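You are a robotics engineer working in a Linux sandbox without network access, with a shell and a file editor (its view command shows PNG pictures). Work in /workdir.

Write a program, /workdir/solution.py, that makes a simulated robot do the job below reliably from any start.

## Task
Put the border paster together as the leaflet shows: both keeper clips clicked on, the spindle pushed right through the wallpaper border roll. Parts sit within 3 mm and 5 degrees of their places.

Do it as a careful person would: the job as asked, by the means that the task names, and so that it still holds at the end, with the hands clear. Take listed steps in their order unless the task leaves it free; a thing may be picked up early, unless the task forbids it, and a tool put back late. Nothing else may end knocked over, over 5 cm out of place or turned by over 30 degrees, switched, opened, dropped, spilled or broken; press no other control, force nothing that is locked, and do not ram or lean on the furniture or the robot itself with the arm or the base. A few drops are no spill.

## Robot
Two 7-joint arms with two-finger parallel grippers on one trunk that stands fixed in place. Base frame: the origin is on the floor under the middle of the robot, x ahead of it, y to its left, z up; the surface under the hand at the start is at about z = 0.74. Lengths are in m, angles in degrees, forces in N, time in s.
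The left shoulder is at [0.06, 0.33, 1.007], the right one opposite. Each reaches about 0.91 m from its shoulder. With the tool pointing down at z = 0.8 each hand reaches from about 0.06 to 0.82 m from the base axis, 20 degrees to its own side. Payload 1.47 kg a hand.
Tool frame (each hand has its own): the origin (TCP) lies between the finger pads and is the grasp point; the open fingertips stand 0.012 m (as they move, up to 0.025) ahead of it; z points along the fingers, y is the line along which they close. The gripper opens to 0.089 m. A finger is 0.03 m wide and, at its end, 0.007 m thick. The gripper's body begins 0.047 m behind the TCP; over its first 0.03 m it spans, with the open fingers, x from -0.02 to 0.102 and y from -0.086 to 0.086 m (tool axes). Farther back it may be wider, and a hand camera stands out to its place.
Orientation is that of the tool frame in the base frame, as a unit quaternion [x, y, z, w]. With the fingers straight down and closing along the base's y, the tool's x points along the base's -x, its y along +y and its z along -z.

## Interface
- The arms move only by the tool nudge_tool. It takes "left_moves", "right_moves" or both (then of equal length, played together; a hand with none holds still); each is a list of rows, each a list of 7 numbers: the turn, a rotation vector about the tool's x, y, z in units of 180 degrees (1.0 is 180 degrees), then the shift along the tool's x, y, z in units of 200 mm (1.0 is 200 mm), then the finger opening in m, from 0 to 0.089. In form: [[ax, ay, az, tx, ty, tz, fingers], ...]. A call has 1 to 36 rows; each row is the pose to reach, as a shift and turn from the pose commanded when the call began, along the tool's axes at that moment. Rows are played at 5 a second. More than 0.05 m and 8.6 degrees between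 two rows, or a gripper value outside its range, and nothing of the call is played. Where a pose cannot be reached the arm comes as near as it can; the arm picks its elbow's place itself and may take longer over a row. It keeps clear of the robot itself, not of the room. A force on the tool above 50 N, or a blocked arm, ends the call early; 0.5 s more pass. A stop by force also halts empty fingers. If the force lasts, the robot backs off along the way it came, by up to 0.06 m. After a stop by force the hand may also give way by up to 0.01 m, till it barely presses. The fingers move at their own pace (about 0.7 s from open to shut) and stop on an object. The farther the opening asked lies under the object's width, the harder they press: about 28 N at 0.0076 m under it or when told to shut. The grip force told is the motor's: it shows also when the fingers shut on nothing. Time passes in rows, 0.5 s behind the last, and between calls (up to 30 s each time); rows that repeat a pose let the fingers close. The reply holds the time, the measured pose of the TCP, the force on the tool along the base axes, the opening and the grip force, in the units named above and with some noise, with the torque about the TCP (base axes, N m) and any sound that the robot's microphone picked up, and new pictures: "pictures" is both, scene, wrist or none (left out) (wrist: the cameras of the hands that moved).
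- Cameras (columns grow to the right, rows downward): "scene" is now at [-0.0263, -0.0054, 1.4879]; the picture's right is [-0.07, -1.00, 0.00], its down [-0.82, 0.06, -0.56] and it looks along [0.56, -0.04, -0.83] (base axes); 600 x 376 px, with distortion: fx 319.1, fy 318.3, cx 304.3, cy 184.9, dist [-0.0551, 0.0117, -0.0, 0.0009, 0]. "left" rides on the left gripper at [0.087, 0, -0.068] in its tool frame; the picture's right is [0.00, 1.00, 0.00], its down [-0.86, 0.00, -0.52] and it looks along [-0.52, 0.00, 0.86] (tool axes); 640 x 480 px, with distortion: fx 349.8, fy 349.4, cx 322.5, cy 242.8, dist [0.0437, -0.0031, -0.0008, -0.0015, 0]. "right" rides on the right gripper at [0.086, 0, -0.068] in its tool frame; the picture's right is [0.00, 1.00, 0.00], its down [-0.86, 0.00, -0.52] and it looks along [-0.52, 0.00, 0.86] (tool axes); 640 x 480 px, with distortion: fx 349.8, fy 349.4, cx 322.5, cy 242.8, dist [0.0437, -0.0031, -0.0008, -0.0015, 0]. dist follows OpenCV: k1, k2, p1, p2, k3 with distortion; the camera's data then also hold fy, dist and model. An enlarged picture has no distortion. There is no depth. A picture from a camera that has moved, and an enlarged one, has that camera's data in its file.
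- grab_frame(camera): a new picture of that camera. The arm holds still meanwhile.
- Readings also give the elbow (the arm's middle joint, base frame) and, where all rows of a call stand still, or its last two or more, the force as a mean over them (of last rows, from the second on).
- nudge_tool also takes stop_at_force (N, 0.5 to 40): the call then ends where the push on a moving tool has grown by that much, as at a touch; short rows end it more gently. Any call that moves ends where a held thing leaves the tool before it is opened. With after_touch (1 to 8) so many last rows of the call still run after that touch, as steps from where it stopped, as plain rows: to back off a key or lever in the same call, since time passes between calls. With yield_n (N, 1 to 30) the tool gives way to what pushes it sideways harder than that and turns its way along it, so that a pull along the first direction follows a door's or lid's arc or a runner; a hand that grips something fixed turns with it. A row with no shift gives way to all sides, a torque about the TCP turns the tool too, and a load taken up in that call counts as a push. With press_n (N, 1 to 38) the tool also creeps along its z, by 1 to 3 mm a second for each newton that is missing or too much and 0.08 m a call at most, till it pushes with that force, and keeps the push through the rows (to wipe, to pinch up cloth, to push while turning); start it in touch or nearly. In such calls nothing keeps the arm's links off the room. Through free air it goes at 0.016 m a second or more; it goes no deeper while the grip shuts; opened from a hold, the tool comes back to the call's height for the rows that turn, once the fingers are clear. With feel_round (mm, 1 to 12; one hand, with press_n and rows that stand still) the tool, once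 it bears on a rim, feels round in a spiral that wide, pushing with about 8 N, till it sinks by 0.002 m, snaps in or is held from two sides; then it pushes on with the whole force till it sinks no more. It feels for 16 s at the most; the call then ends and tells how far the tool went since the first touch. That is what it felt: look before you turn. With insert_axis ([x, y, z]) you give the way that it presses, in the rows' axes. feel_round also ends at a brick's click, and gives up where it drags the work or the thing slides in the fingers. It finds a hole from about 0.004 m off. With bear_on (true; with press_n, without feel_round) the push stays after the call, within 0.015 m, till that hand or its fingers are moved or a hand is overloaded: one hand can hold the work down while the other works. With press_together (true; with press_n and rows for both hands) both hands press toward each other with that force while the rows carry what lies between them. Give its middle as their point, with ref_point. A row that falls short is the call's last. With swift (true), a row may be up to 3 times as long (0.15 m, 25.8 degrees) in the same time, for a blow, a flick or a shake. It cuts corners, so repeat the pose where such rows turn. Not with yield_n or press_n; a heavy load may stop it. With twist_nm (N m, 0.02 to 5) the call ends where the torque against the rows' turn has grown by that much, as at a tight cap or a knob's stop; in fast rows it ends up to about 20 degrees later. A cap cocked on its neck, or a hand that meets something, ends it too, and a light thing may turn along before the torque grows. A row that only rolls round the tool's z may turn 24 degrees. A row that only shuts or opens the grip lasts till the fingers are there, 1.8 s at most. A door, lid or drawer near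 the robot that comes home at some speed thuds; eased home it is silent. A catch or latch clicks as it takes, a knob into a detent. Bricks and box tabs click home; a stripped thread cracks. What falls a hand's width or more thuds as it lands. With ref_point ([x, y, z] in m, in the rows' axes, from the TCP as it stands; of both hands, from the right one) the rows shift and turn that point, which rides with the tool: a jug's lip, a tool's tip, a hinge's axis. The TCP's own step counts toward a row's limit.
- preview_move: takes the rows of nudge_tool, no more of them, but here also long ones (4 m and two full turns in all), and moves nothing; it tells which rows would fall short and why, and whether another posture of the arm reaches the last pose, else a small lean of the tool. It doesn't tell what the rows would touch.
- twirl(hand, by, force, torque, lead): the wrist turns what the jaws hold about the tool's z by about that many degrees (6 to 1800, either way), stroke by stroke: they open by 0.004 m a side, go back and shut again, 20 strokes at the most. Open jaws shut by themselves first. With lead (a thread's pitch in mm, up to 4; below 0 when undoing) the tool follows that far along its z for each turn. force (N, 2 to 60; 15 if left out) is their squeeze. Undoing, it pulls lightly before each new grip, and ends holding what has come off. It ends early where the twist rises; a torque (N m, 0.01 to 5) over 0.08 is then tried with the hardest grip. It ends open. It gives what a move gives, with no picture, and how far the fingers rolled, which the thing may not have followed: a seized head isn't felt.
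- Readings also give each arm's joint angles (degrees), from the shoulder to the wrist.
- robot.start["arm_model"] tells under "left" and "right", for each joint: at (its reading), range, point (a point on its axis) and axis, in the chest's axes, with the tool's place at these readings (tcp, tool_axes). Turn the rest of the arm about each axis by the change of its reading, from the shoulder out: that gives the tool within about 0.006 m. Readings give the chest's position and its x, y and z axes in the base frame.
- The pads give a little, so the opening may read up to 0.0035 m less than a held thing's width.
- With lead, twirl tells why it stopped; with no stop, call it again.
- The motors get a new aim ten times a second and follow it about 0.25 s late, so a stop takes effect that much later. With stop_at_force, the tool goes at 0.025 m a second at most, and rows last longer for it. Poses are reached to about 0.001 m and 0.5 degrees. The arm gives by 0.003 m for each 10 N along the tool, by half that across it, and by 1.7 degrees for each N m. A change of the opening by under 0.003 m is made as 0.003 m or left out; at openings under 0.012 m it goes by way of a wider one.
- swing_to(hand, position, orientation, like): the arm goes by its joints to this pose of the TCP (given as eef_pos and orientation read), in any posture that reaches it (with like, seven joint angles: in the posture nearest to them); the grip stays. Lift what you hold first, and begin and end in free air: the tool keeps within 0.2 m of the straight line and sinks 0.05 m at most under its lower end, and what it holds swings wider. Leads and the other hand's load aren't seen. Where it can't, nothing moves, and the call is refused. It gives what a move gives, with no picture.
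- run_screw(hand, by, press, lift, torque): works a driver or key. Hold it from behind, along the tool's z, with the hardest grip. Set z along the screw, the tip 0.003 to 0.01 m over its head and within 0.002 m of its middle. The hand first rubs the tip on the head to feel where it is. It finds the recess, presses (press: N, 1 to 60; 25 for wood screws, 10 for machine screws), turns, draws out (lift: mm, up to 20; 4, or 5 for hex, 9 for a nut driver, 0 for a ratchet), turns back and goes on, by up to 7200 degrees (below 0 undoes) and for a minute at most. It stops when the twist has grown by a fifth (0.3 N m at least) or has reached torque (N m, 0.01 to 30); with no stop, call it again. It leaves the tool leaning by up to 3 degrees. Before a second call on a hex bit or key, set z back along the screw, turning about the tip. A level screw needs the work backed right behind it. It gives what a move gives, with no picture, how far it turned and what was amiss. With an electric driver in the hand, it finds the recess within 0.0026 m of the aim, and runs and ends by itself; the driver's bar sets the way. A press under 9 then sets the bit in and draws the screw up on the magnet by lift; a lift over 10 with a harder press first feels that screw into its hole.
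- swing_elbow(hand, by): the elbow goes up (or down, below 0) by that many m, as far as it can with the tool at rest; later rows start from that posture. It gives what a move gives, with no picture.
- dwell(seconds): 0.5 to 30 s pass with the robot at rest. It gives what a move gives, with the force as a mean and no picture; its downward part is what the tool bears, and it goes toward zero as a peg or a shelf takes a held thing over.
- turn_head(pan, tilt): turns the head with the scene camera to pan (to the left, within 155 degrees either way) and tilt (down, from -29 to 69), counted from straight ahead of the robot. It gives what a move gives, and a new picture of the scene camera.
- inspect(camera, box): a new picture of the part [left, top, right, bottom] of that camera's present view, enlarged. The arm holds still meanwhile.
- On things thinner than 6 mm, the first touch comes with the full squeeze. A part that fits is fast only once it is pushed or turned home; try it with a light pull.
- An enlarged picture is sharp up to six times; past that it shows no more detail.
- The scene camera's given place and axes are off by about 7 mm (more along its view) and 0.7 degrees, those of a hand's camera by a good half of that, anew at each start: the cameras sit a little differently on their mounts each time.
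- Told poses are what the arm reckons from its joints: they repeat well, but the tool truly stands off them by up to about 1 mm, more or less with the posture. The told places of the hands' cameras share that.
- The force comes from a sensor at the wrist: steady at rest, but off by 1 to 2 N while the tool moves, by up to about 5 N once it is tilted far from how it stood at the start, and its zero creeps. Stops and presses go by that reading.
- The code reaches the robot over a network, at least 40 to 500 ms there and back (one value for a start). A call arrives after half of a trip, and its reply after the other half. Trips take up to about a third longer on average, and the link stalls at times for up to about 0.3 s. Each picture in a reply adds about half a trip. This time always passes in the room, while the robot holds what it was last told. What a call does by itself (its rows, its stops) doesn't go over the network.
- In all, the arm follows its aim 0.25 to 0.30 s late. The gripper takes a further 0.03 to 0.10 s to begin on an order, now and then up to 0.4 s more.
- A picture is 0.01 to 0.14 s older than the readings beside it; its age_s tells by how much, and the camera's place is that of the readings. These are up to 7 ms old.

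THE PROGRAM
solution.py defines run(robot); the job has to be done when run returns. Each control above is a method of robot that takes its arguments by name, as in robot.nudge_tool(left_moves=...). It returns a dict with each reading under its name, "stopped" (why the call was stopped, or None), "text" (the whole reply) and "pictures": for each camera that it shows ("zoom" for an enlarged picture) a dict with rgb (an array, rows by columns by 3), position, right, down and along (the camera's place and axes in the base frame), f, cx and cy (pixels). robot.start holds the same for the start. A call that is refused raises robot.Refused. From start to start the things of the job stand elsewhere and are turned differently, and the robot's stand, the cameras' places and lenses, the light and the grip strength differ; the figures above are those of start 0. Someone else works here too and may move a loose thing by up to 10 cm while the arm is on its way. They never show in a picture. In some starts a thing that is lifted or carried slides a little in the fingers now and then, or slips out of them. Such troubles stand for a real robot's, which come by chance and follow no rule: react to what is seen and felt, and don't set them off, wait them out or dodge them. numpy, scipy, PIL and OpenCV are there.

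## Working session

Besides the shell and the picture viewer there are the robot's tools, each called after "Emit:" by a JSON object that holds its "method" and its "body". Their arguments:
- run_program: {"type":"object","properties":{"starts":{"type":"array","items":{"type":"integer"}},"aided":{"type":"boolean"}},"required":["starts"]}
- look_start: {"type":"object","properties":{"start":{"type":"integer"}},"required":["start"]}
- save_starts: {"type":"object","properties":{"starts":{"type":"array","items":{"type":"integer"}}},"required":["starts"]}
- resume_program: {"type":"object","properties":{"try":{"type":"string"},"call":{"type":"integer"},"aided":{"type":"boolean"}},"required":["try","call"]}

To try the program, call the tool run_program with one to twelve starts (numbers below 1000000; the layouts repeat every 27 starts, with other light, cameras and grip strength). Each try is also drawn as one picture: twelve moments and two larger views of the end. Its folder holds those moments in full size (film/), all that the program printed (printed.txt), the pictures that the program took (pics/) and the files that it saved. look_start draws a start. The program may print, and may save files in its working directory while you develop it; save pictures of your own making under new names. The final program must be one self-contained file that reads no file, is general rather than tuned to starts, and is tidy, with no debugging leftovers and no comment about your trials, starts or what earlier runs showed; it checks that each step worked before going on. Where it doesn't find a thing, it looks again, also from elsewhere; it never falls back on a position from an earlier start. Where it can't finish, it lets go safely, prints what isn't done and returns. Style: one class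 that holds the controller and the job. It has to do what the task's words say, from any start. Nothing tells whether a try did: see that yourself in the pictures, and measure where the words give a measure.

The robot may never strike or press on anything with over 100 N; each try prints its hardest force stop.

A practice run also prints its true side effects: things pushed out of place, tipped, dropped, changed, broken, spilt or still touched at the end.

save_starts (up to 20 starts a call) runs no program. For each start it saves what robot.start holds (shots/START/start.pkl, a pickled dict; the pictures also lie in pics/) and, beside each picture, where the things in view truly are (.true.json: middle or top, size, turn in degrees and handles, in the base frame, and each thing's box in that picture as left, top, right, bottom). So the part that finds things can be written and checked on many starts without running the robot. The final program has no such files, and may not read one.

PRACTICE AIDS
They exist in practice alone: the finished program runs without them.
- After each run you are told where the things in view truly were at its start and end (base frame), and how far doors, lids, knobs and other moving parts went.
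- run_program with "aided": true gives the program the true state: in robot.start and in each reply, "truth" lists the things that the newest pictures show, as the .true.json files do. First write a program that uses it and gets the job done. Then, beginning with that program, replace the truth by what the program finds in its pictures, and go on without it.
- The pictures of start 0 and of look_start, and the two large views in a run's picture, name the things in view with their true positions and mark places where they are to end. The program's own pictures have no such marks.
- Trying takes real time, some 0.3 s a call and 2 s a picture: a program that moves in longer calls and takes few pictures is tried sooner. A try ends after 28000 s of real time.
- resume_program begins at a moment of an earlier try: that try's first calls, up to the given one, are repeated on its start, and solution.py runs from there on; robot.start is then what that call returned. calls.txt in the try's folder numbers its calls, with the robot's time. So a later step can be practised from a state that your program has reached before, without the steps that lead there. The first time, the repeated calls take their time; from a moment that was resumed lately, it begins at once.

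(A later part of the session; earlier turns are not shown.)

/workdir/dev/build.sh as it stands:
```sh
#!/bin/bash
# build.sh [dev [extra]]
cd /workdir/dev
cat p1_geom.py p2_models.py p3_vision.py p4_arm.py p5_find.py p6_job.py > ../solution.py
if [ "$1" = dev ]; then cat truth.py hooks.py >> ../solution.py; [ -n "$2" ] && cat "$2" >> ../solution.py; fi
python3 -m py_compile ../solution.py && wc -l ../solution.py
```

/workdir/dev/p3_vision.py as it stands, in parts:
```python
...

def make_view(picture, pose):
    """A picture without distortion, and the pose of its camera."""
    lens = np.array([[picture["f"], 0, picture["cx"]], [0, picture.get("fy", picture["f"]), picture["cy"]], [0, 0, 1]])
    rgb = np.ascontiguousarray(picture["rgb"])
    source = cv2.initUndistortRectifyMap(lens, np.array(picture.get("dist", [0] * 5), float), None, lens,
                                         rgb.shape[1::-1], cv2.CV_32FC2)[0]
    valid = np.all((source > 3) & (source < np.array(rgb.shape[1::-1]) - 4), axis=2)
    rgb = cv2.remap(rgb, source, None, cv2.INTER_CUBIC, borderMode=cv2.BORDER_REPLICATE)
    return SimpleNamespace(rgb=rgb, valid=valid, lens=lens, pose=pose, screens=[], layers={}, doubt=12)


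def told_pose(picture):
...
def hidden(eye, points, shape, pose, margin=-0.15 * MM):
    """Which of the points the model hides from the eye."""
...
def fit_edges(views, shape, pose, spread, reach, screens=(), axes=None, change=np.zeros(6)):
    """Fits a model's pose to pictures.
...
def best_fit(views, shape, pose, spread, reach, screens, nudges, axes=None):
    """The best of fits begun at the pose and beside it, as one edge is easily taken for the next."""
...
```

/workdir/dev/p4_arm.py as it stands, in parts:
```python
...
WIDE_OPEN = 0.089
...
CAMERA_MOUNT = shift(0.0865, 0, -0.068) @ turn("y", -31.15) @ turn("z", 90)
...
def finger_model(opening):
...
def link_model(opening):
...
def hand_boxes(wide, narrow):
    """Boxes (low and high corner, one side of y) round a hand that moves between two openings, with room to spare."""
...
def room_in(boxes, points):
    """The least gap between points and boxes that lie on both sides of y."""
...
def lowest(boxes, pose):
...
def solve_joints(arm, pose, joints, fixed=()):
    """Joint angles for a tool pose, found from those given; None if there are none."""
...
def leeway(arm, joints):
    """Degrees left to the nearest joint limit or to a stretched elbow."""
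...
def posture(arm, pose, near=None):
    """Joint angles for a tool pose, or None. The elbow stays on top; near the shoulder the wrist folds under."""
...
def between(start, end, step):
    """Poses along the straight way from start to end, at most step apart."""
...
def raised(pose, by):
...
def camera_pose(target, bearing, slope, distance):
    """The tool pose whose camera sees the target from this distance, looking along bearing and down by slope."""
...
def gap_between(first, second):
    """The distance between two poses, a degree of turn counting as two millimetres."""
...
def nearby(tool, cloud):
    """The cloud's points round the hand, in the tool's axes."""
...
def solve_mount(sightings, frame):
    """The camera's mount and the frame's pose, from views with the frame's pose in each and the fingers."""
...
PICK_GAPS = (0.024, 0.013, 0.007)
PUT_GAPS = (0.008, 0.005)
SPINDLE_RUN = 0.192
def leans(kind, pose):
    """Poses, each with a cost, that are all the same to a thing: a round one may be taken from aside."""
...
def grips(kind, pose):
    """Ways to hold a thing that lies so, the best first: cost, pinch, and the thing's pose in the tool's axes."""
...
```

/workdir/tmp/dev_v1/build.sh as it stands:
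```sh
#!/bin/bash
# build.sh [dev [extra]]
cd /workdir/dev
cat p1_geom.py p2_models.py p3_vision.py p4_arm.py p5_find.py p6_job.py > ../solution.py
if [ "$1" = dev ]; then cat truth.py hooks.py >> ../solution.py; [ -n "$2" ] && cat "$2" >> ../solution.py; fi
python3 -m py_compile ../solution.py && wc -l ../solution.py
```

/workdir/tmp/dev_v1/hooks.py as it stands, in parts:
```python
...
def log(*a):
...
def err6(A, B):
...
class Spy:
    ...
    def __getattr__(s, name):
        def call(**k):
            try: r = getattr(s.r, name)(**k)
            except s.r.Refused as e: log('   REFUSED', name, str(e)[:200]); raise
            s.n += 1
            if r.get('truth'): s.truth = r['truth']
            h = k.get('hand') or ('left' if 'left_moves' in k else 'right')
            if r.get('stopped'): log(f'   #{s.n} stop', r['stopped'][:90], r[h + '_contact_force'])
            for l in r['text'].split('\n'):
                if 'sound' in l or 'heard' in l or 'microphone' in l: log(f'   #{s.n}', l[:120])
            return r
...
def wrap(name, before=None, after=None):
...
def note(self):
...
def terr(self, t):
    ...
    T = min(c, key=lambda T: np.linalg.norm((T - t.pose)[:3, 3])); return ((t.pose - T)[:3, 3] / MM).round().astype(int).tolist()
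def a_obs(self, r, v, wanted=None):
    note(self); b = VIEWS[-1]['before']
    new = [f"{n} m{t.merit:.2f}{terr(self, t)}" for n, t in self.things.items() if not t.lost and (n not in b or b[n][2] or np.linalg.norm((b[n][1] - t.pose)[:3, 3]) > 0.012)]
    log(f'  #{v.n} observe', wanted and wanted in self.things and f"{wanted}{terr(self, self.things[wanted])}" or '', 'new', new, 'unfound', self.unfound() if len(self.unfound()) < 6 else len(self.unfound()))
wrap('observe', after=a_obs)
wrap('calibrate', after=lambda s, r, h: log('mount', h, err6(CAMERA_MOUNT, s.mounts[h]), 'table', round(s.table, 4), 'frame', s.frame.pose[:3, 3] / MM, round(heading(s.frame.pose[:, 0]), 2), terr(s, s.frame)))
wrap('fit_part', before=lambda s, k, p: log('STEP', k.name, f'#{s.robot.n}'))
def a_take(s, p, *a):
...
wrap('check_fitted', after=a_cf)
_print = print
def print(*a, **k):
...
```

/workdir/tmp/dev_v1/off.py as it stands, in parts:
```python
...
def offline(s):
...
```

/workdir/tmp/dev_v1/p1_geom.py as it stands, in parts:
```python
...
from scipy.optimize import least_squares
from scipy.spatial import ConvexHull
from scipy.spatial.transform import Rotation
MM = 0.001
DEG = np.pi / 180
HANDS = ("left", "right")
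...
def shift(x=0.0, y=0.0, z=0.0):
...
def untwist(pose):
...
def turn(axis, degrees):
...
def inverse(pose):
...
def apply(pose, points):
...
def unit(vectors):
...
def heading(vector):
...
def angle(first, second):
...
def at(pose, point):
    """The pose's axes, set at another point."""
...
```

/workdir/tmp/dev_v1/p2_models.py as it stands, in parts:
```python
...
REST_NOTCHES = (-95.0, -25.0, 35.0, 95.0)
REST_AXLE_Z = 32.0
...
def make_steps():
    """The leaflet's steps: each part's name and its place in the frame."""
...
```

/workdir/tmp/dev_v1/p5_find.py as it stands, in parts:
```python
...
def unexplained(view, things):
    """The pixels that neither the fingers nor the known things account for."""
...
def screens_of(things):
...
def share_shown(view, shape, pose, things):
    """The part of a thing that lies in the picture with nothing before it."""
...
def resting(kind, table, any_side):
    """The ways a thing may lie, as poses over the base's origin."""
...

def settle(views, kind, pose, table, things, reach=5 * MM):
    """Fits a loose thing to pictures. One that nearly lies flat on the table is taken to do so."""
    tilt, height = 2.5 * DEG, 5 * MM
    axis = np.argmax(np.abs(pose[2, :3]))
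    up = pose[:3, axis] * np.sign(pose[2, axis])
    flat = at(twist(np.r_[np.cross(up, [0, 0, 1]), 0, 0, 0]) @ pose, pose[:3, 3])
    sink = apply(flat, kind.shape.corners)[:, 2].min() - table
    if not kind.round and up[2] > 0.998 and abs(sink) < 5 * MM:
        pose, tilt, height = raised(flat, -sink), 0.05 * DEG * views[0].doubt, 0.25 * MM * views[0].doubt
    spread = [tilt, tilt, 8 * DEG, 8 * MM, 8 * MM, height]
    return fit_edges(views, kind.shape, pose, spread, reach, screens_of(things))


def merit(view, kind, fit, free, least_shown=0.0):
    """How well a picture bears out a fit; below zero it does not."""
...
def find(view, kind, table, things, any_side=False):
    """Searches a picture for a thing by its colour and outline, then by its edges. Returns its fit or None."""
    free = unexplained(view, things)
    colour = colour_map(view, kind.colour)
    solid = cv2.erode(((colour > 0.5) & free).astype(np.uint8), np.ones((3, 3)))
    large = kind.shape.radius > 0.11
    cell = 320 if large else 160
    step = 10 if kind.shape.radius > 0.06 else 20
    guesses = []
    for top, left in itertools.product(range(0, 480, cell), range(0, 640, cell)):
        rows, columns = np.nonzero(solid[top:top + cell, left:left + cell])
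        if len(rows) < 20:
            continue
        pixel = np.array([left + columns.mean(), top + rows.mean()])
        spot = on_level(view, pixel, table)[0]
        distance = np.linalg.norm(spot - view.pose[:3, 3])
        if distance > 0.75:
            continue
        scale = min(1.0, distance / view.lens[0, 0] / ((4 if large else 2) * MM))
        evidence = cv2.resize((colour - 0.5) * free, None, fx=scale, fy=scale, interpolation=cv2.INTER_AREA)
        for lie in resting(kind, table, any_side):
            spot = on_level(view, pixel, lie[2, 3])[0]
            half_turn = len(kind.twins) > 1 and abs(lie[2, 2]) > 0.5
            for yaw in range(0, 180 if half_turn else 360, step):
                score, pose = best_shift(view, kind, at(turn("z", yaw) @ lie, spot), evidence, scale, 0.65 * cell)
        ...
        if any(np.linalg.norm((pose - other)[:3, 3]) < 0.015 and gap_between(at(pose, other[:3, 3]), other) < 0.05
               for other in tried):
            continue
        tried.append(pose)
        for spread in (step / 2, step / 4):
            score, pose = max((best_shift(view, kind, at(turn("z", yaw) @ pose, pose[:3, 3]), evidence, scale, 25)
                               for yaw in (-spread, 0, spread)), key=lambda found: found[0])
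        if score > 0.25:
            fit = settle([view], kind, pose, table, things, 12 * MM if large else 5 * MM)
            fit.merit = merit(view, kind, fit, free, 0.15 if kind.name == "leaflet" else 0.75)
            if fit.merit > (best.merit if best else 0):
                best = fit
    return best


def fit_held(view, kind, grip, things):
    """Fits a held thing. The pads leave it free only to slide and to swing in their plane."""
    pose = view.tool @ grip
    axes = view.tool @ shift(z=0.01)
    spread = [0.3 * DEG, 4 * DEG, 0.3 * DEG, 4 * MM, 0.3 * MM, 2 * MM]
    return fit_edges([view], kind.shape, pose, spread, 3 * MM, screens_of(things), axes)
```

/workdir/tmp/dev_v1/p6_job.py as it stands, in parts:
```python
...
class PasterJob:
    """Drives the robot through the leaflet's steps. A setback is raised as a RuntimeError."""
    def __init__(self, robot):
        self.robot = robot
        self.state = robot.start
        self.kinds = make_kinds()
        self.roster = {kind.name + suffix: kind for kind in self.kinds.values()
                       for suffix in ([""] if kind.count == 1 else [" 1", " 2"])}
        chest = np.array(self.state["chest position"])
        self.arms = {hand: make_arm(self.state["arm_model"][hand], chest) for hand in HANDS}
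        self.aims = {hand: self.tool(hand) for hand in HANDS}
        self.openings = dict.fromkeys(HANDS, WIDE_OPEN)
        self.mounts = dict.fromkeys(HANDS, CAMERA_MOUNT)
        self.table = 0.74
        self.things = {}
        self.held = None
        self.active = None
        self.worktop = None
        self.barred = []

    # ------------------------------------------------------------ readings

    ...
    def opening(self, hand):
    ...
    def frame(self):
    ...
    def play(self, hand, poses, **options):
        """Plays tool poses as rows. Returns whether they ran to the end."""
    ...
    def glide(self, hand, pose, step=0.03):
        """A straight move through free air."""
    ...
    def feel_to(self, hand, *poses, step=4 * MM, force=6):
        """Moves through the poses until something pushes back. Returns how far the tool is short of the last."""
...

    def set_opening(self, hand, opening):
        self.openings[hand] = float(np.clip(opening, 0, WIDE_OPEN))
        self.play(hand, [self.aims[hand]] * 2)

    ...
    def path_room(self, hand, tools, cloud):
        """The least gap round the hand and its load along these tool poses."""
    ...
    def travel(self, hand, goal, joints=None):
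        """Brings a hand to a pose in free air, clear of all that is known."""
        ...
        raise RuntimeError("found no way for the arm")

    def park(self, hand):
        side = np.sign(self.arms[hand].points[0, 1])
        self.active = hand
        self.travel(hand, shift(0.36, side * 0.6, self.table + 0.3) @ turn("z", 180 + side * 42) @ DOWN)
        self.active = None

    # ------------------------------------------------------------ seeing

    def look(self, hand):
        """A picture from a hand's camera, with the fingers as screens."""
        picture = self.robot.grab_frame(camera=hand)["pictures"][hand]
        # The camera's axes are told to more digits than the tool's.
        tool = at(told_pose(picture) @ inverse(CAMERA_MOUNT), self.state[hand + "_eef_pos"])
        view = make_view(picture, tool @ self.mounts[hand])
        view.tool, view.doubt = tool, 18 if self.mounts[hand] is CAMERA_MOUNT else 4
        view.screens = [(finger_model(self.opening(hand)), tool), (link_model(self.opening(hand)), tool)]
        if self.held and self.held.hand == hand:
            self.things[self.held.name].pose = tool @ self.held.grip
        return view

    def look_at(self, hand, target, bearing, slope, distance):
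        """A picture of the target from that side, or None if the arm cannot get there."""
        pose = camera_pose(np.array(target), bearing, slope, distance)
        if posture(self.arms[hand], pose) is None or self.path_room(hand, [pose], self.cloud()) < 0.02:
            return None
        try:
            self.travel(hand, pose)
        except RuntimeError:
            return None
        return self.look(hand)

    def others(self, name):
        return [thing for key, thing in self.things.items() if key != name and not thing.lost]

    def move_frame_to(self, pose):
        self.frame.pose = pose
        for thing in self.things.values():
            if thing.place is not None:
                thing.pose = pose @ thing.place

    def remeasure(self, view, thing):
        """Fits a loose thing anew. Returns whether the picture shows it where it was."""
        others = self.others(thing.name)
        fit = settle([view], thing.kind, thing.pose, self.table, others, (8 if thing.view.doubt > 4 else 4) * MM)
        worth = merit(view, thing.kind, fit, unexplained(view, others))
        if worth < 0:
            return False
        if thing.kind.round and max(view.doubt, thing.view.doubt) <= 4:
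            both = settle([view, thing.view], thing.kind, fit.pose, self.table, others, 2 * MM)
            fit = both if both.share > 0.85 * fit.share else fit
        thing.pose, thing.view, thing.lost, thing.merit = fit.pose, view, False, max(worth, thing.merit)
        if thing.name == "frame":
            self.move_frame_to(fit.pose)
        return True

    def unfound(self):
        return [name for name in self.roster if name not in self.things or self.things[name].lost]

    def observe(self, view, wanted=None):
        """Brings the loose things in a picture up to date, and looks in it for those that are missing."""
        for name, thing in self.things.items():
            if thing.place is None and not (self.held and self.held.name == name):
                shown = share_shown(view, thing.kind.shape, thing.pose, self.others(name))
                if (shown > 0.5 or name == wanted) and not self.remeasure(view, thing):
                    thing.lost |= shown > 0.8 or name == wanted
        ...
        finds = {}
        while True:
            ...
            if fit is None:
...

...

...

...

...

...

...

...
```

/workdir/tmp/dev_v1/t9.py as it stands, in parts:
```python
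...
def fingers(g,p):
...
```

```bash
cd /workdir; python3 - <<'EOF'
p='dev/p6_job.py'; s=open(p).read()
head=s[:s.index("    # ------------------------------------------------------------ seeing")]
head=head.replace('''        self.barred = []
''','''        self.barred = []
        self.refuted = []
''')
head=head.replace('''    def set_opening(''','''    def ease(self, hand):
        """Takes the push off a hand that bears down on something."""
        self.play(hand, [raised(self.aims[hand], (self.tool(hand) - self.aims[hand])[2, 3])])

    def set_opening(''')
tail='''    # ------------------------------------------------------------ seeing

    def look(self, hand):
        """A picture from a hand's camera, with the fingers as screens."""
        picture = self.robot.grab_frame(camera=hand)["pictures"][hand]
        # The camera's axes are told to more digits than the tool's.
        tool = at(told_pose(picture) @ inverse(CAMERA_MOUNT), self.state[hand + "_eef_pos"])
        view = make_view(picture, tool @ self.mounts[hand], ROUGH if self.mounts[hand] is CAMERA_MOUNT else SHARP)
        view.tool = tool
        view.screens = [(finger_model(self.opening(hand)), tool), (link_model(self.opening(hand)), tool)]
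        if self.held and self.held.hand == hand:
            self.things[self.held.name].pose = tool @ self.held.grip
        return view

    def look_at(self, target, bearing, slope, distance, hands=None):
        """A picture of the target from about that side, or None if no arm can get there."""
        if hands is None:
            hands = sorted(HANDS, key=lambda hand: abs(self.arms[hand].points[0, 1] - target[1]) - 0.3 * (hand == self.active))
        cloud = self.cloud()
        for aside, steeper, hand in itertools.product((0, 25, -25, 50, -50), (0, 12, -12), hands):
            pose = camera_pose(np.array(target), bearing + aside, slope + steeper, distance)
            if posture(self.arms[hand], pose) is not None and self.path_room(hand, [pose], cloud) > 0.03:
                try:
                    self.travel(hand, pose)
                except RuntimeError:
                    continue
                return self.look(hand)
        return None

    def others(self, name):
        return [thing for key, thing in self.things.items() if key != name and not thing.lost]

    def loose(self):
        return [thing for name, thing in self.things.items()
                if thing.place is None and not (self.held and self.held.name == name)]

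    def unfound(self):
        return [name for name in self.roster if name not in self.things or self.things[name].lost]

    def move_frame_to(self, pose):
        self.frame.pose = pose
        for thing in self.things.values():
            if thing.place is not None:
                thing.pose = pose @ thing.place

    def remeasure(self, view, thing):
        """Fits a loose thing anew. Returns whether the picture shows it where it was."""
        others = self.others(thing.name)
        fit = settle([view], thing.kind, thing.pose, self.table, others, (4 if thing.view.doubt == SHARP else 10) * MM)
        worth = merit(view, thing.kind, fit, unexplained(view, others))
        if worth < 0:
            return False
        if thing.kind.round and view.doubt == thing.view.doubt == SHARP:
            both = settle([view, thing.view], thing.kind, fit.pose, self.table, others, 2 * MM)
            fit = both if both.share > 0.85 * fit.share else fit
        thing.pose, thing.view, thing.lost = fit.pose, view, False
        if thing.name == "frame":
            self.move_frame_to(fit.pose)
        return True

    def discover(self, views, names, wanted=None):
        """Searches pictures for things. The best find is taken first, as it may explain what another seemed to be."""
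        def trust(key):
            doubts = sum(kind == key[0] and np.linalg.norm((pose - finds[key].pose)[:3, 3]) < 0.03 for kind, pose in self.refuted)
            return finds[key].merit - 0.15 * doubts

        finds = {}
        while True:
            missing = {self.roster[name].name: name for name in self.unfound()[::-1] if name in names}
            for (sort, name), (index, view) in itertools.product(missing.items(), enumerate(views)):
                if (sort, index) not in finds:
                    finds[sort, index] = find(view, self.kinds[sort], self.table, self.others(name), name == wanted)
            best = max((key for key, fit in finds.items() if fit), key=trust, default=None)
            if best is None:
                return
            name, kind, pose = missing[best[0]], self.kinds[best[0]], finds[best].pose
            self.things[name] = SimpleNamespace(name=name, kind=kind, pose=pose, view=views[best[1]], lost=False, place=None)
            if name == "frame":
                self.move_frame_to(pose)
            finds = {key: fit for key, fit in finds.items() if key[0] != kind.name and (
                fit is None or np.linalg.norm((fit.pose - pose)[:3, 3]) > kind.shape.radius + self.kinds[key[0]].shape.radius)}

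    def observe(self, view, wanted=None):
        """Brings the loose things in a picture up to date, and looks in it for those that are missing."""
        for thing in self.loose():
            shown = share_shown(view, thing.kind.shape, thing.pose, self.others(thing.name))
            if (shown > 0.5 or thing.name == wanted) and not self.remeasure(view, thing):
                if not thing.lost and (shown > 0.8 or thing.name == wanted):
                    thing.lost = True
                    self.refuted.append((thing.kind.name, thing.pose))
        self.discover([view], self.roster, wanted)

    def search(self, name):
        """Looks for a thing where it was last seen, then all over the table and from other sides."""
        middle = self.frame.pose[:2, 3] if "frame" in self.things else np.array([0.5, 0.0])
        start = self.things[name].pose[:2, 3] if name in self.things else middle
        spots = [middle + aside for aside in itertools.product((-0.11, 0.11), (-0.44, -0.22, 0, 0.22, 0.44))]
        spots = [start] + sorted(spots, key=lambda spot: np.linalg.norm(spot - start))
        for part in (spots[:1], spots[1:]):
            for (bearing, slope), spot in itertools.product(((180, 75), (80, 60), (-80, 60)), part):
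                if name not in self.unfound():
                    return
                view = self.look_at([*spot, self.table], bearing, slope, 0.32)
                if view is not None:
                    self.observe(view, name)
        if name in self.unfound():
            raise RuntimeError(f"the {name} is nowhere to be seen")

    def find_frame(self):
        """Finds the frame and the leaflet behind it with the head camera, the arms out of its way."""
        for hand in HANDS:
            self.glide(hand, raised(self.aims[hand], max(0, self.table + 0.33 - self.aims[hand][2, 3])))
            self.park(hand)
        pan, tilt = self.state["head pan, tilt"]
        for more_pan, more_tilt in ((0, 0), (0, -12), (25, -5), (-25, -5)):
            if {"frame", "leaflet"} & set(self.unfound()):
                picture = self.robot.turn_head(pan=pan + more_pan, tilt=tilt + more_tilt)["pictures"]["scene"]
                self.discover([make_view(picture, told_pose(picture), ROUGH)], ("frame", "leaflet"))
        self.search("frame")

    def calibrate(self, hand):
        """Finds how a camera sits on its hand, from views of the frame and of the fingers."""
        sightings = []
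        for bearing, slope in ((-100, 55), (100, 55), (180, 85), (50, 70), (-50, 70), (180, 55)):
            view = self.look_at(self.frame.pose[:3, 3] + [0, 0, 0.04], bearing, slope, 0.27, [hand]) if len(sightings) < 4 else None
            if view is not None:
                self.observe_frame(view)
                fit = fit_edges([view], self.frame.kind.shape, self.frame.pose, [0.7 * DEG] * 3 + [8 * MM] * 3, 6 * MM)
                if fit.share > 0.5:
                    sightings.append((view, inverse(view.pose) @ fit.pose))
        if len(sightings) < 3:
            raise RuntimeError("the frame is not where it was seen")
        self.mounts[hand], pose = solve_mount(sightings, self.frame.pose)
        self.table = pose[2, 3]
        self.move_frame_to(pose)

    def observe_frame(self, view):
        self.frame.lost = not self.remeasure(view, self.frame)
        self.discover([view], ["frame"])

    def survey(self):
        """Looks over the table from above and notes where things may be set down."""
        views = [self.look_at(self.frame.pose[:3, 3] + [ahead, aside, 0], 180, 80, 0.42)
                 for ahead, aside in ((-0.02, 0.32), (0.02, 0.08), (-0.06, -0.14), (0.02, -0.36))]
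        views = [view for view in views if view is not None]
        self.discover(views, self.roster)
        for name, kind in self.roster.items():
            if kind.pinches:
                self.search(name)
        corners = [apply(thing.pose, thing.kind.shape.corners)[:, :2] for thing in self.things.values() if thing.name != "pot"]
        self.worktop = ConvexHull(np.vstack(corners)).equations

    # ------------------------------------------------------------ planning

    def stance(self, hand, tools, pinch, gaps, cloud):
        """Cost, finger gap and joint angles for working at the first of these tool poses, or None."""
        if any(other == hand and gap_between(pose, at(tools[0], pose[:3, 3])) < 0.01
               and np.linalg.norm((pose - tools[0])[:2, 3]) < 0.02 for other, pose in self.barred):
            return None
        for rank, gap in enumerate(gaps):
            boxes, room = hand_boxes(min(pinch.width + gap, WIDE_OPEN), pinch.width), np.inf
            if lowest(boxes, tools[0]) < self.table:
                return None
            if rank == 0:
                joints = posture(self.arms[hand], tools[0])
                if joints is None or leeway(self.arms[hand], solve_joints(self.arms[hand], tools[-1], joints)) < 7:
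                    return None
            for tool in tools:
                room = min(room, room_in(boxes, nearby(tool, cloud)))
                if room < 0:
                    break
            if room >= 0:
                cost = rank + max(0, 3 - room / MM) / 3 + max(0, 25 - leeway(self.arms[hand], joints)) / 15
                return SimpleNamespace(cost=cost + (abs(joints[4]) > 100), gap=gap, joints=joints, tool=tools[0])
        return None

    def best_stance(self, hand, poses, way, grip, pinch, gaps, cloud):
        """The cheapest stance for a grip among a thing's (cost, pose) choices; way makes the poses it passes."""
        best = None
        for cost, pose in poses:
            if best is None or cost < best.cost:
                found = self.stance(hand, [passed @ inverse(grip) for passed in way(pose)], pinch, gaps, cloud)
                if found and (best is None or found.cost + cost < best.cost):
                    best, found.pose, found.cost = found, pose, found.cost + cost
        return best

    def way_up(self, pose):
        top = max(0.07, self.table + 0.135 - pose[2, 3])
        return [raised(pose, by) for by in (0, 0.02, 0.045, top)]

    def way_out(self, pose):
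        out = [pose @ shift(x=by) for by in np.linspace(0, SPINDLE_RUN, 8)]
        return out + self.way_up(out[-1])[1:]

    def is_covered(self, thing, but=()):
        """Whether another loose part lies over the thing."""
        points = apply(thing.pose, thing.kind.shape.skin[::3])
        return any(hidden(thing.pose[:3, 3] + [0, 0, 10], points, other.kind.shape, other.pose, 1.5 * MM).any()
                   for other in self.loose() if other.kind.pinches and other.name not in ("frame", thing.name, *but)
                   and other.pose[2, 3] > thing.pose[2, 3] + 5 * MM)

    def picks(self, thing, but=()):
        """Yields the ways to pick a thing up, those with the plainest grips first."""
        if self.is_covered(thing, but):
            return
        cloud, starts = self.cloud([thing.name, *but]), leans(thing.kind, thing.pose)
        cloud = cloud[np.linalg.norm(cloud[:, :2] - thing.pose[:2, 3], axis=1) < 0.35]
        for (cost, pinch, grip), hand in itertools.product(grips(thing.kind, starts[0][1]), HANDS):
            pick = self.best_stance(hand, starts, self.way_up, grip, pinch, PICK_GAPS, cloud)
            if pick:
                yield SimpleNamespace(cost=cost, hand=hand, name=thing.name, pinch=pinch, grip=grip, pick=pick)

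    def plan(self, thing, goals, way):
        """The best hand and grip to take a thing to one of the goals, (cost, pose) each; or None."""
        cloud, best = self.cloud([thing.name]), None
        for plan in self.picks(thing) if goals else ():
            if best and plan.cost > best.cost:
                break
            plan.cost += plan.pick.cost + 0.4 * (plan.hand != self.active)
            if best is None or plan.cost < best.cost:
                plan.put = self.best_stance(plan.hand, goals, way, plan.grip, plan.pinch, PUT_GAPS, cloud)
                if plan.put and (best is None or plan.cost + plan.put.cost < best.cost):
                    best, plan.cost = plan, plan.cost + plan.put.cost
        return best

    def goals_in_frame(self, kind, place):
        """The poses in which a part is at its place, and the way that it comes there."""
        pose = self.frame.pose @ place
        goals = sorted((choice for twin in kind.twins for choice in leans(kind, pose @ twin)), key=lambda goal: goal[0])
        if kind.name != "spindle":
            return goals, self.way_up
        cloud = self.cloud([name for name, thing in self.things.items()
                            if thing.place is not None or name in ("frame", "spindle", "roll")])
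        lane = np.array([[(0, -1, -15), (101 + SPINDLE_RUN / MM + 8, 17, 200)]]) * MM
        return goals if room_in(lane, apply(inverse(pose), cloud)) > 0 else [], self.way_out

    def plan_fitting(self, thing, place):
        plan = self.plan(thing, *self.goals_in_frame(thing.kind, place))
        if plan:
            plan.place = inverse(self.frame.pose) @ plan.put.pose
        return plan

    def has_access(self, kind, place):
        """Whether a hand could bring such a part to its place, with the frame where it stands."""
        goals, way = self.goals_in_frame(kind, place)
        cloud = self.cloud([thing.name for thing in self.loose() if thing.kind is kind])
        return bool(goals) and any(self.best_stance(hand, goals, way, grip, pinch, PUT_GAPS, cloud)
                                   for cost, pinch, grip in grips(kind, goals[0][1]) if cost < 5 for hand in HANDS)

    def on_worktop(self, points):
        return (points[:, :2] @ self.worktop[:, :2].T + self.worktop[:, 2]).max() < 0

    def free_poses(self, thing, lie):
        """Poses to set a thing down in, the handiest first: in the rest's notches, then on open spots of the table."""
        shape, poses = thing.kind.shape, []
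        if REST_AXLE_Z * MM in thing.kind.axle_heights and "rest" in self.things:
            cloud = cKDTree(self.cloud([thing.name, "rest"]))
            for y, yaw in itertools.product(REST_NOTCHES, (0, 180)):
                pose = self.things["rest"].pose @ shift(0, y * MM, REST_AXLE_Z * MM) @ turn("z", yaw)
                pose = pose @ shift(x=8 * MM * (thing.name == "spindle"))
                if cloud.query(apply(pose, shape.skin[::5]))[0].min() > 6 * MM:
                    poses.append(pose)
        cloud, spots = cKDTree(self.cloud([thing.name])[:, :2]), []
        for x, y, yaw in itertools.product(np.arange(-0.24, 0.2, 0.03), np.arange(-0.48, 0.49, 0.03), range(0, 360, 90)):
            pose = shift(x, y) @ shift(*self.frame.pose[:2, 3]) @ turn("z", heading(self.frame.pose[:, 0]) + yaw) @ lie
            if self.on_worktop(apply(pose, shape.bounds[0] + np.sign(shape.bounds[0]) * 0.015)):
                room = cloud.query(apply(pose, shape.skin[::len(shape.skin) // 30])[:, :2])[0].min()
                reach = min(abs(np.linalg.norm((pose[:3, 3] - arm.points[0])[:2]) - 0.45) for arm in self.arms.values())
                if room > 0.025:
                    spots.append((max(0, 0.085 - room) * 5 + reach + np.linalg.norm((pose - thing.pose)[:2, 3]) / 2, pose))
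        for _, pose in sorted(spots, key=lambda spot: spot[0]):
            if len(poses) < 24 and all(gap_between(pose, other) > 0.08 for other in poses):
                poses.append(pose)
        return poses

    def helpful_pose(self, thing, lie, helps):
        """A pose to set a thing down in, such that helps() holds afterwards; or None."""
        start = thing.pose
        for pose in self.free_poses(thing, lie) if next(self.picks(thing), None) else ():
            thing.pose = pose
            is_helpful = helps()
            thing.pose = start
            if is_helpful and self.plan(thing, leans(thing.kind, pose), self.way_up):
                return pose
        return None

    # ------------------------------------------------------------ handling

    def take(self, name, planner):
        """Grips a thing by the plan that the planner makes from a close look. Returns that plan."""
        plan = planner(self.things[name])
        for _ in range(4):
            if plan is None:
                raise RuntimeError(f"found no way to take the {name}")
            hand = plan.hand
            self.travel(hand, raised(plan.pick.tool, 0.07), plan.pick.joints)
            self.set_opening(hand, plan.pinch.width + plan.pick.gap)
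            self.observe(self.look(hand), name)
            if self.things[name].lost:
                raise RuntimeError(f"the {name} is not where it was seen")
            plan = planner(self.things[name])
            if plan and plan.hand == hand and gap_between(raised(plan.pick.tool, 0.07), self.aims[hand]) < 0.03:
                break
        else:
            raise RuntimeError(f"cannot get a steady look at the {name}")
        self.openings[hand] = min(plan.pinch.width + plan.pick.gap, WIDE_OPEN)
        self.glide(hand, raised(plan.pick.tool, 0.055))
        if self.feel_to(hand, plan.pick.tool) < 4 * MM:
            self.set_opening(hand, max(0, plan.pinch.width - 0.012))
            if -4 * MM < self.opening(hand) - plan.pinch.width < 2 * MM:
                grip = inverse(self.tool(hand)) @ plan.pick.pose
                plan.grip = at(plan.grip, [grip[0, 3], plan.grip[1, 3], grip[2, 3]])
                self.held = plan
                return plan
            self.set_opening(hand, plan.pinch.width + plan.pick.gap)
        self.glide(hand, raised(plan.pick.tool, 0.07))
        self.things[name].lost = True
        raise RuntimeError(f"the fingers missed the {name}")

    def lift(self):
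        self.glide(self.held.hand, raised(self.aims[self.held.hand], 0.04), 0.012)

    def let_go(self, gap):
        held, self.held = self.held, None
        self.things[held.name].pose = self.tool(held.hand) @ held.grip
        self.set_opening(held.hand, held.pinch.width + gap)
        self.glide(held.hand, raised(self.aims[held.hand], 0.02), 0.01)
        self.glide(held.hand, raised(self.aims[held.hand], 0.04))

    def measure_held(self):
        """Measures how the part lies in the fingers. Returns the picture."""
        held, thing = self.held, self.things[self.held.name]
        view = self.look(held.hand)
        fit = fit_held(view, thing.kind, held.grip, self.others(held.name))
        thing.pose, held.grip = fit.pose, inverse(view.tool) @ fit.pose
        return view

    def measure_frame(self, view):
        """Measures the frame in the picture that shows the part too, so that the camera's errors cancel."""
        fit = settle([view], self.frame.kind, self.frame.pose, self.table, self.others("frame"))
        if fit.share > 0.4 and fit.count > 150:
            self.move_frame_to(fit.pose)
        elif fit.count > 300:
            self.frame.lost = True
            raise RuntimeError("the frame is not where it was seen")

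    def set_down(self, pose, joints):
        """Sets the held thing down softly at a pose on the table or the rest."""
        held = self.held
        self.travel(held.hand, raised(pose, 0.04) @ inverse(held.grip), joints)
        self.measure_held()
        self.feel_to(held.hand, raised(pose, 0.025) @ inverse(held.grip), raised(pose, -0.002) @ inverse(held.grip), force=4)
        self.let_go(PUT_GAPS[0])

    def set_aside(self, thing, pose):
        plan = self.take(thing.name, lambda thing: self.plan(thing, leans(thing.kind, pose), self.way_up))
        self.lift()
        self.set_down(plan.put.pose, plan.put.joints)
        self.observe(self.look(plan.hand), thing.name)

    def held_at(self, place, up=0.0, out=0.0):
        """The tool pose that holds the part at its place in the frame, or off it."""
        return self.frame.pose @ shift(x=out, z=up) @ place @ inverse(self.held.grip)

    def is_at(self, kind, pose, place, distance, degrees):
        error = untwist(inverse(self.frame.pose @ place) @ pose)
        return np.linalg.norm(error[3:]) < distance and np.linalg.norm(error[int(kind.round):3]) < degrees * DEG

    def lower_in(self, plan):
        """Lowers the held part into its place in the frame; a clip is pressed on till it snaps."""
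        hand, thing = plan.hand, self.things[plan.name]
        lead = thing.kind.lead
        high = max(lead + 0.012, 0.115 - apply(plan.place, thing.kind.shape.corners)[:, 2].min())
        self.travel(hand, self.held_at(plan.place, high), plan.put.joints)
        self.measure_frame(self.measure_held())
        if high > lead + 0.03:
            self.feel_to(hand, self.held_at(plan.place, high - 0.01), self.held_at(plan.place, lead + 0.012), step=5 * MM)
            self.measure_frame(self.measure_held())
        for x, y in ((0, 0), (0, 0), (0.7, 0), (-0.7, 0), (0, 1.2), (0, -1.2), (1.4, 0), (-1.4, 0)):
            place, is_fast = shift(x * MM, y * MM) @ plan.place, True
            self.feel_to(hand, self.held_at(place, lead + 0.003), self.held_at(place, -0.001), step=3 * MM)
            if thing.kind.name == "clip":
                self.feel_to(hand, self.held_at(place, -0.012), step=1.5 * MM, force=28)
                is_fast = "snap" in self.state["text"]
                self.ease(hand)
            self.measure_frame(self.measure_held())
            is_home = self.is_at(thing.kind, thing.pose, plan.place, 2.5 * MM, 4)
            if is_home and is_fast:
                return
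            if self.feel_to(hand, raised(self.aims[hand], 0.006), step=1 * MM, force=5) > 3 * MM and is_home:
                return self.ease(hand)
            self.feel_to(hand, self.held_at(plan.place, lead + 0.012), force=10)
            self.measure_frame(self.measure_held())
        raise RuntimeError(f"the {plan.name} does not go into its place")

    def push_through(self, plan):
        """Pushes the held spindle through both walls and the roll."""
        hand, thing = plan.hand, self.things[plan.name]
        self.travel(hand, self.held_at(plan.place, 0.04, SPINDLE_RUN), plan.put.joints)
        self.measure_frame(self.measure_held())
        self.feel_to(hand, self.held_at(plan.place, 0, SPINDLE_RUN), step=5 * MM)
        self.measure_frame(self.measure_held())
        knob, out = shift(x=0.095), SPINDLE_RUN - 0.006
        for pitch, yaw in ((0, 0), (0, 0), (1.3, 0), (-1.3, 0), (2.6, 0), (-2.6, 0), (0, 1), (0, -1)):
            place = at(np.eye(4), plan.place[:3, 3]) @ knob @ turn("y", pitch) @ turn("z", yaw) @ inverse(knob) @ at(plan.place, 0)
            self.feel_to(hand, self.held_at(place, 0, out), self.held_at(place, 0, -0.001), step=3 * MM, force=5)
            self.measure_frame(self.measure_held())
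            if self.is_at(thing.kind, thing.pose, plan.place, 2.5 * MM, 4):
                return
            out = min((inverse(self.frame.pose @ plan.place) @ thing.pose)[0, 3] + 0.006, SPINDLE_RUN - 0.006)
            self.feel_to(hand, self.held_at(place, 0, out + 0.006), force=8)
        self.feel_to(hand, self.held_at(plan.place, 0, SPINDLE_RUN), force=8)
        raise RuntimeError("the spindle does not go through")

    def check_fitted(self, thing, view):
        """Checks by sight that a part stays at its place; if it seems not to, from other sides too."""
        views = [view]
        for bearing in (120, -120, None):
            self.measure_frame(views[-1])
            fit = fit_edges(views, thing.kind.shape, thing.pose, [3 * DEG] * 3 + [2 * MM] * 3, 3 * MM,
                            screens_of(self.others(thing.name)))
            if fit.share > 0.4 and self.is_at(thing.kind, fit.pose, thing.place, 3 * MM, 5):
                return
            view = bearing and self.look_at(thing.pose[:3, 3], bearing, 60, 0.24)
            views += [view] if view else []
        thing.pose, thing.place, thing.lost = fit.pose, None, True
        raise RuntimeError(f"the {thing.name} did not stay at its place")

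    def fit_part(self, thing, place):
        plan = self.take(thing.name, lambda thing: self.plan_fitting(thing, place))
        self.lift()
        (self.push_through if thing.name == "spindle" else self.lower_in)(plan)
        self.let_go(plan.put.gap)
        thing.place = plan.place
        self.check_fitted(thing, self.look(plan.hand))

    # ------------------------------------------------------------ making room

    def clear_way(self, thing, place):
        """Moves the part, or one that hems it in, so that it can be fitted. Returns whether that was possible."""
        lies = resting(thing.kind, self.table, True)
        options = [(thing, lies[0], lambda: self.plan_fitting(thing, place))]
        if not next(self.picks(thing), None):
            options += [(other, resting(other.kind, self.table, False)[0], lambda: next(self.picks(thing), None))
                        for other in self.loose() if other.kind.pinches and other.name not in ("frame", thing.name)
                        and np.linalg.norm((other.pose - thing.pose)[:2, 3]) < 0.2 and next(self.picks(thing, [other.name]), None)]
        if thing.pose[2, 2] < -0.7 and not thing.kind.round:
            options += [(thing, lie, lambda: True) for lie in lies[1:3]]
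        for moved, lie, helps in options:
            pose = self.helpful_pose(moved, lie, helps)
            if pose is not None:
                self.set_aside(moved, pose)
                return True
        return False

    def plan_drag(self, pinch, path):
        """A hand and grip to drag the frame along a path given in its own axes, or None."""
        poses = [self.frame.pose @ step for step in path]
        cloud = self.cloud([name for name, thing in self.things.items() if thing.place is not None or name == "frame"])
        for (_, choice, grip), hand in itertools.product(grips(self.frame.kind, poses[0])[:12], HANDS):
            if choice is pinch:
                tools = [pose @ inverse(grip) for pose in poses]
                pick = self.stance(hand, self.way_up(tools[0]), pinch, PICK_GAPS[1:], self.cloud(["frame"]))
                joints = pick and pick.joints
                for tool in tools + self.way_up(tools[-1]):
                    if leeway(self.arms[hand], joints) < 10 or self.room(tool, hand_boxes(0.03, pinch.width), cloud) < 5 * MM:
                        break
                    joints = solve_joints(self.arms[hand], tool, joints)
                else:
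                    pick.pose = poses[0]
                    return SimpleNamespace(hand=hand, name="frame", pinch=pinch, grip=grip, pick=pick)
        return None

    def choose_drag(self, steps):
        """The shortest drag after which the places of these steps can all be got at."""
        start = self.frame.pose
        cloud = self.cloud([name for name, thing in self.things.items() if thing.place is not None or name == "frame"])
        cloud = cloud[np.linalg.norm(cloud[:, :2] - start[:2, 3], axis=1) < 0.4][::2]
        body = np.array([[(-92, -1, -10), (92, 106, 115)]]) * MM
        for pinch, path in drags(self.frame.kind):
            if self.on_worktop(apply(start @ path[-1], self.frame.kind.shape.corners)) and all(
                    room_in(body, apply(inverse(start @ step), cloud)) > 0.01 for step in path[::-1]):
                self.move_frame_to(start @ path[-1])
                is_helpful = all(self.has_access(kind, place) for kind, place in steps[::-1])
                self.move_frame_to(start)
                if is_helpful and self.plan_drag(pinch, path):
                    return pinch, path
        raise RuntimeError("found no better spot for the frame")

    def drag_frame(self, steps):
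        pinch, path = self.choose_drag(steps)
        plan = self.take("frame", lambda frame: self.plan_drag(pinch, path))
        tools = [self.frame.pose @ step @ inverse(plan.grip) for step in path]
        self.play(plan.hand, [pose for a, b in zip(tools, tools[1:]) for pose in between(a, b, 3 * MM)])
        self.move_frame_to(self.tool(plan.hand) @ plan.grip)
        self.let_go(plan.pick.gap)
        self.observe(self.look(plan.hand), "frame")

    # ------------------------------------------------------------ the steps

    def advance(self, steps):
        """Does one thing toward the first of the steps. Returns whether that step is done."""
        kind, place = steps[0]
        for name in self.unfound():
            if self.roster[name].pinches:
                self.search(name)
        # The frame is moved only when that is needed, and before the loose roll lies in it.
        ahead = steps[:2] if kind.name == "roll" else steps[:1]
        if not all(self.has_access(*step) for step in ahead):
            self.drag_frame(ahead)
            return False
        parts = [thing for thing in self.loose() if thing.kind is kind]
        plans = [plan for plan in (self.plan_fitting(thing, place) for thing in parts) if plan]
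        if plans:
            self.fit_part(self.things[min(plans, key=lambda plan: plan.cost).name], place)
        elif not any(self.clear_way(thing, place) for thing in parts):
            raise RuntimeError(f"found no way to take the {kind.name}")
        return bool(plans)

    def put_back(self):
        """Returns what the hand holds to where it was taken from."""
        if self.held:
            self.set_down(self.held.pick.pose, self.held.pick.joints)

    def run(self):
        steps = [(self.kinds[name], place) for name, place in make_steps()]
        self.find_frame()
        for hand in HANDS[::-1]:
            self.calibrate(hand)
        self.survey()
        tries = 0
        while steps and tries < 6:
            tries += 1
            try:
                self.put_back()
                if self.advance(steps):
                    steps, tries = steps[1:], 0
            except RuntimeError as setback:
                print(f"Setback: {setback}.")
        self.put_back()
        if self.active:
            self.park(self.active)
        print("Not done: " + ", ".join(kind.name for kind, _ in steps) if steps else "The paster is put together.")


def run(robot):
    PasterJob(robot).run()
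'''
open(p,'w').write(head+tail)

p='dev/p1_geom.py'; s=open(p).read().replace("import ConvexHull","import ConvexHull, cKDTree"); open(p,'w').write(s)
p='dev/p3_vision.py'; s=open(p).read()
s=s.replace('''def make_view(picture, pose):
    """A picture without distortion, and the pose of its camera."""''','''SHARP, ROUGH = 4, 18


def make_view(picture, pose, doubt):
    """A picture without distortion, the pose of its camera, and by how many pixels that may mislead."""''').replace("doubt=12)","doubt=doubt)")
open(p,'w').write('\n'+s)
p='dev/p4_arm.py'; s=open(p).read().rstrip('\n')
s+='''


def drags(frame):
    """Yields ways to drag the frame, the shortest first: a pinch, and a path in the frame's own axes.

    Held by one wall the frame follows like a trailer. So it is only drawn along
    the line to the hand, and turned about a point beyond its middle.
    """
    pulls = np.arange(-3, 4) * 0.04
    choices = itertools.product(frame.pinches, pulls, range(-135, 136, 15), pulls)
    for pinch, before, degrees, after in sorted(choices, key=lambda way: abs(way[2]) / 500 + abs(way[1]) + abs(way[3])):
        if degrees or (before and not after):
            line = unit(pinch.point * [1, 1, 0])
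            pivot, path = shift(*(-0.057 * line)), [np.eye(4)]
            for step, count in ((shift(*(np.sign(before) * 0.02 * line)), abs(before) / 0.02),
                                (pivot @ turn("z", np.sign(degrees) * 7.5) @ inverse(pivot), abs(degrees) / 7.5),
                                (shift(*(np.sign(after) * 0.02 * line)), abs(after) / 0.02)):
                for _ in range(round(count)):
                    path.append(path[-1] @ step)
            yield pinch, path
'''
open(p,'w').write(s)
p='dev/p5_find.py'; s=open(p).read()
s=s.replace('''def settle(views, kind, pose, table, things, reach=5 * MM):''','''def settle(views, kind, pose, table, things, reach=5 * MM, thorough=True):''')
s=s.replace('''    return fit_edges(views, kind.shape, pose, spread, reach, screens_of(things))
''','''    nudges = [(0, 0, 0, 4, 0, 0), (0, 0, 0, 0, 4, 0)] if thorough and kind.shape.radius < 0.11 else []
    return best_fit(views, kind.shape, pose, spread, reach, screens_of(things), nudges)
''')
s=s.replace("12 * MM if large else 5 * MM)","12 * MM if large else 5 * MM, False)")
s=s.replace("        if distance > 0.75:","        if spot[0] > 1.15 or abs(spot[1]) > 0.75:")
s=s.replace("cell = 320 if large else 160","cell = (320 if large else 160) // (1 + (view.pose[2, 3] > table + 0.6))")
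s=s.replace('''    return fit_edges([view], kind.shape, pose, spread, 3 * MM, screens_of(things), axes)''','''    nudges = [(0, 0, 0, 4, 0, 0), (0, 0, 0, 0, 0, 4), (0, 6, 0, 0, 0, 0), (0, 0, 0, 8, 0, 0), (0, 12, 0, 0, 0, 0)]
    return best_fit([view], kind.shape, pose, spread, 3 * MM, screens_of(things), nudges, axes)''')
open(p,'w').write(s)
EOF
cat > tmp/a.py <<'EOF'
exec(open('/workdir/dev/off.py').read())
for s in range(20):
    job=offline(s); pic=job.state['pictures']['scene']; view=make_view(pic,told_pose(pic),ROUGH); out=[]
    things=[]
    for n in ('frame','leaflet'):
        t=time.time(); f=find(view,job.kinds[n],0.74,things)
        if f is None: out.append(n+' NONE'); continue
        e=untwist(inverse(job.things[n].pose)@f.pose) if n in job.things else np.zeros(6)
        out.append(f"{n} m{f.merit:.2f} s{f.share:.2f} {(e[3:]*1000).round()} {(e[:3]/DEG).round()} {time.time()-t:.1f}s")
    print(s,*out)
EOF
python3 tmp/a.py
```

```text
0 frame m0.15 s0.73 [ -5. -11.   2.] [-1.  0.  1.] 0.8s leaflet m0.02 s0.43 [-36.  -8.   2.] [  0.   0. 180.] 1.1s
1 frame m0.34 s0.76 [ 6. 12.  9.] [ 1. -0. -0.] 0.6s leaflet m0.07 s0.43 [10. 22.  5.] [0. 0. 0.] 1.2s
2 frame m0.27 s0.75 [ -4. -12.   8.] [ 0.  0. -0.] 0.7s leaflet NONE
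3 frame m0.29 s0.78 [ 4. -5.  3.] [-0. -0.  0.] 0.7s leaflet NONE
4 frame m0.12 s0.77 [ 8. 14.  1.] [ 0. -0. -1.] 0.8s leaflet NONE
5 frame m0.36 s0.79 [-1.  8. -1.] [ 0. -0.  0.] 0.7s leaflet m0.20 s0.73 [-9. -1. -3.] [-0. -0.  1.] 0.8s
6 frame m0.10 s0.68 [11. -9.  0.] [-0. -0. -0.] 0.7s leaflet m0.23 s0.78 [0. 0. 0.] [0. 0. 0.] 1.0s
7 frame m0.18 s0.75 [11. 12.  4.] [ 1.  0. -0.] 0.9s leaflet NONE
8 frame m0.26 s0.74 [-5.  4.  0.] [ 0.  0. -0.] 0.6s leaflet NONE
9 frame m0.26 s0.72 [3. 0. 4.] [-0.  0.  0.] 0.8s leaflet m0.20 s0.71 [0. 0. 0.] [0. 0. 0.] 1.4s
10 frame m0.32 s0.78 [ 2. -5.  2.] [-0. -0.  0.] 0.7s leaflet NONE
11 frame m0.29 s0.82 [-4. 13.  5.] [ 0. -1.  1.] 0.7s leaflet NONE
12 frame m0.22 s0.75 [ 0. 13. -6.] [ 1.  0. -0.] 0.7s leaflet NONE
13 frame m0.29 s0.74 [5. 1. 1.] [ 0.  0. -1.] 0.8s leaflet NONE
14 frame m0.22 s0.72 [ 6. 12.  1.] [0. 0. 0.] 0.9s leaflet NONE
15 frame m0.29 s0.72 [-1.  8.  8.] [-1. -0.  1.] 0.6s leaflet m0.02 s0.37 [835. -11.   3.] [0. 1. 1.] 1.1s
16 frame m0.19 s0.72 [ 4.  2. -1.] [ 0. -0. -0.] 0.8s leaflet NONE
17 frame m0.14 s0.74 [-7. -7.  2.] [-0.  0. -0.] 0.7s leaflet m0.00 s0.38 [0. 0. 0.] [0. 0. 0.] 1.0s
18 frame m0.24 s0.77 [10.  9.  1.] [ 0. -0.  1.] 0.4s leaflet m0.06 s0.47 [0. 0. 0.] [0. 0. 0.] 0.8s
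19 frame m0.34 s0.74 [  3. -17.  14.] [-0.  1.  1.] 0.7s leaflet m0.03 s0.47 [-24.  18.   2.] [  -0.    0. -179.] 1.4s
```

```bash
cd /workdir; python3 - <<'EOF'
p='dev/hooks.py'; s=open(p).read()
a=s.index("def a_obs("); b=s.index("wrap('calibrate'")
s=s[:a]+'''def b_dis(s, views, names, wanted=None): s.known = {n: t for n, t in s.things.items() if not t.lost}
def a_dis(s, r, views, names, wanted=None):
    note(s); new = [f"{n}{terr(s, t)}" for n, t in s.things.items() if not t.lost and s.known.get(n) is not t]
    un = [n for n in s.unfound() if n in names and n != 'pot']
    if new or un: log(f'  #{s.robot.n} discover', wanted or '', 'new', *new, 'unfound', un)
wrap('discover', before=b_dis, after=a_dis)
def a_obs(s, r, v, wanted=None):
    b = VIEWS[-1]['before']
    moved = [f"{n}{np.linalg.norm((b[n][1] - t.pose)[:3, 3]) * 1000:.0f}" for n, t in s.things.items() if n in b and np.linalg.norm((b[n][1] - t.pose)[:3, 3]) > 0.004]
    e = terr(s, s.things[wanted]) if wanted in s.things else ''
    if moved or e == '?' or (e and max(map(abs, e)) > 1): log(f'  #{v.n} observe', wanted, e, 'moved', *moved)
wrap('observe', after=a_obs)
'''+s[b:]
a=s.index("wrap('fit_part'"); b=s.index("_print = print")
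s=s[:a]+'''wrap('fit_part', before=lambda s, t, p: log('STEP', t.name, f'#{s.robot.n}'))
wrap('set_aside', before=lambda s, t, p: log('ASIDE', t.name, f'#{s.robot.n}', (p[:3, 3] / MM).round(), round(heading(p[:, 0]))))
wrap('choose_drag', after=lambda s, r, st: log('DRAG', f'#{s.robot.n}', r[0].point / MM, err6(np.eye(4), r[1][-1])))
wrap('drag_frame', after=lambda s, r, st: log('  dragged', s.frame.pose[:3, 3] / MM, round(heading(s.frame.pose[:, 0]), 2), terr(s, s.frame)))
wrap('search', before=lambda s, n: n in s.unfound() and log('SEARCH', n, f'#{s.robot.n}'))
def a_take(s, p, *a):
    z = p.pick.tool[:3, 2]; log(f'  took {p.hand} cost {getattr(p, "cost", 0):.1f} tilt {angle(z, np.array([0, 0, -1.])):.0f} gaps {p.pick.gap*1000:.0f}/{p.put.gap*1000 if hasattr(p, "put") else 0:.0f} g {s.opening(p.hand)*1000:.1f} F {s.state[p.hand+"_grip_force"]} q {p.pick.joints.round().astype(int).tolist()}')
wrap('take', after=a_take)
def a_feel(s, r, hand, *a, **k):
    if s.state['stopped'] or r > 0.002: log(f'   #{s.robot.n} feel', k.get('force', 6), 'stop' if s.state['stopped'] else 'ran', f'short {r * 1000:.1f}', s.state[hand + '_contact_force'])
wrap('feel_to', after=a_feel)
_fh = fit_held
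def fit_held(view, kind, grip, things, *a):
    f = _fh(view, kind, grip, things, *a); e = err6(view.tool @ shift(z=0.01), f.pose @ inverse(grip) @ shift(z=0.01))
    JOB.lastheld = f"#{view.n} held {f.share:.2f}/{f.count} slid {[e[0], e[2], e[4]]}"; return f
wrap('measure_held', after=lambda s, r: note(s))
def b_mf(s, v): s.f0 = s.frame.pose.copy()
def a_mf(s, r, v):
    note(s); h = s.held; e = err6(s.f0, s.frame.pose)
    if h: log(' ', s.lastheld, *(['frame', e] if max(map(abs, e)) > 0.6 else []), 'off', err6(s.frame.pose @ h.place, s.things[h.name].pose) if hasattr(h, 'place') else '')
wrap('measure_frame', before=b_mf, after=a_mf)
_fe = fit_edges
def fit_edges(*a, **k):
    global LASTFIT
    LASTFIT = _fe(*a, **k); return LASTFIT
wrap('check_fitted', after=lambda s, r, t, v: log(f'  #{v.n} fitted {LASTFIT.share:.2f}/{LASTFIT.count}', err6(t.pose, LASTFIT.pose), 'true', terr(s, t)))
'''+s[b:]
s=s.replace("if r.get('stopped'): log(","if r.get('stopped') and 'as much as was asked' not in r['stopped']: log(")
s=s.replace("log(f'   #{s.n}', l[:120])","log(f'   #{s.n}', l[:120], [k for k in r if k not in s.start and k != 'truth'])")
open(p,'w').write(s)
EOF
dev/build.sh dev
```

```text
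1735 ../solution.py
```

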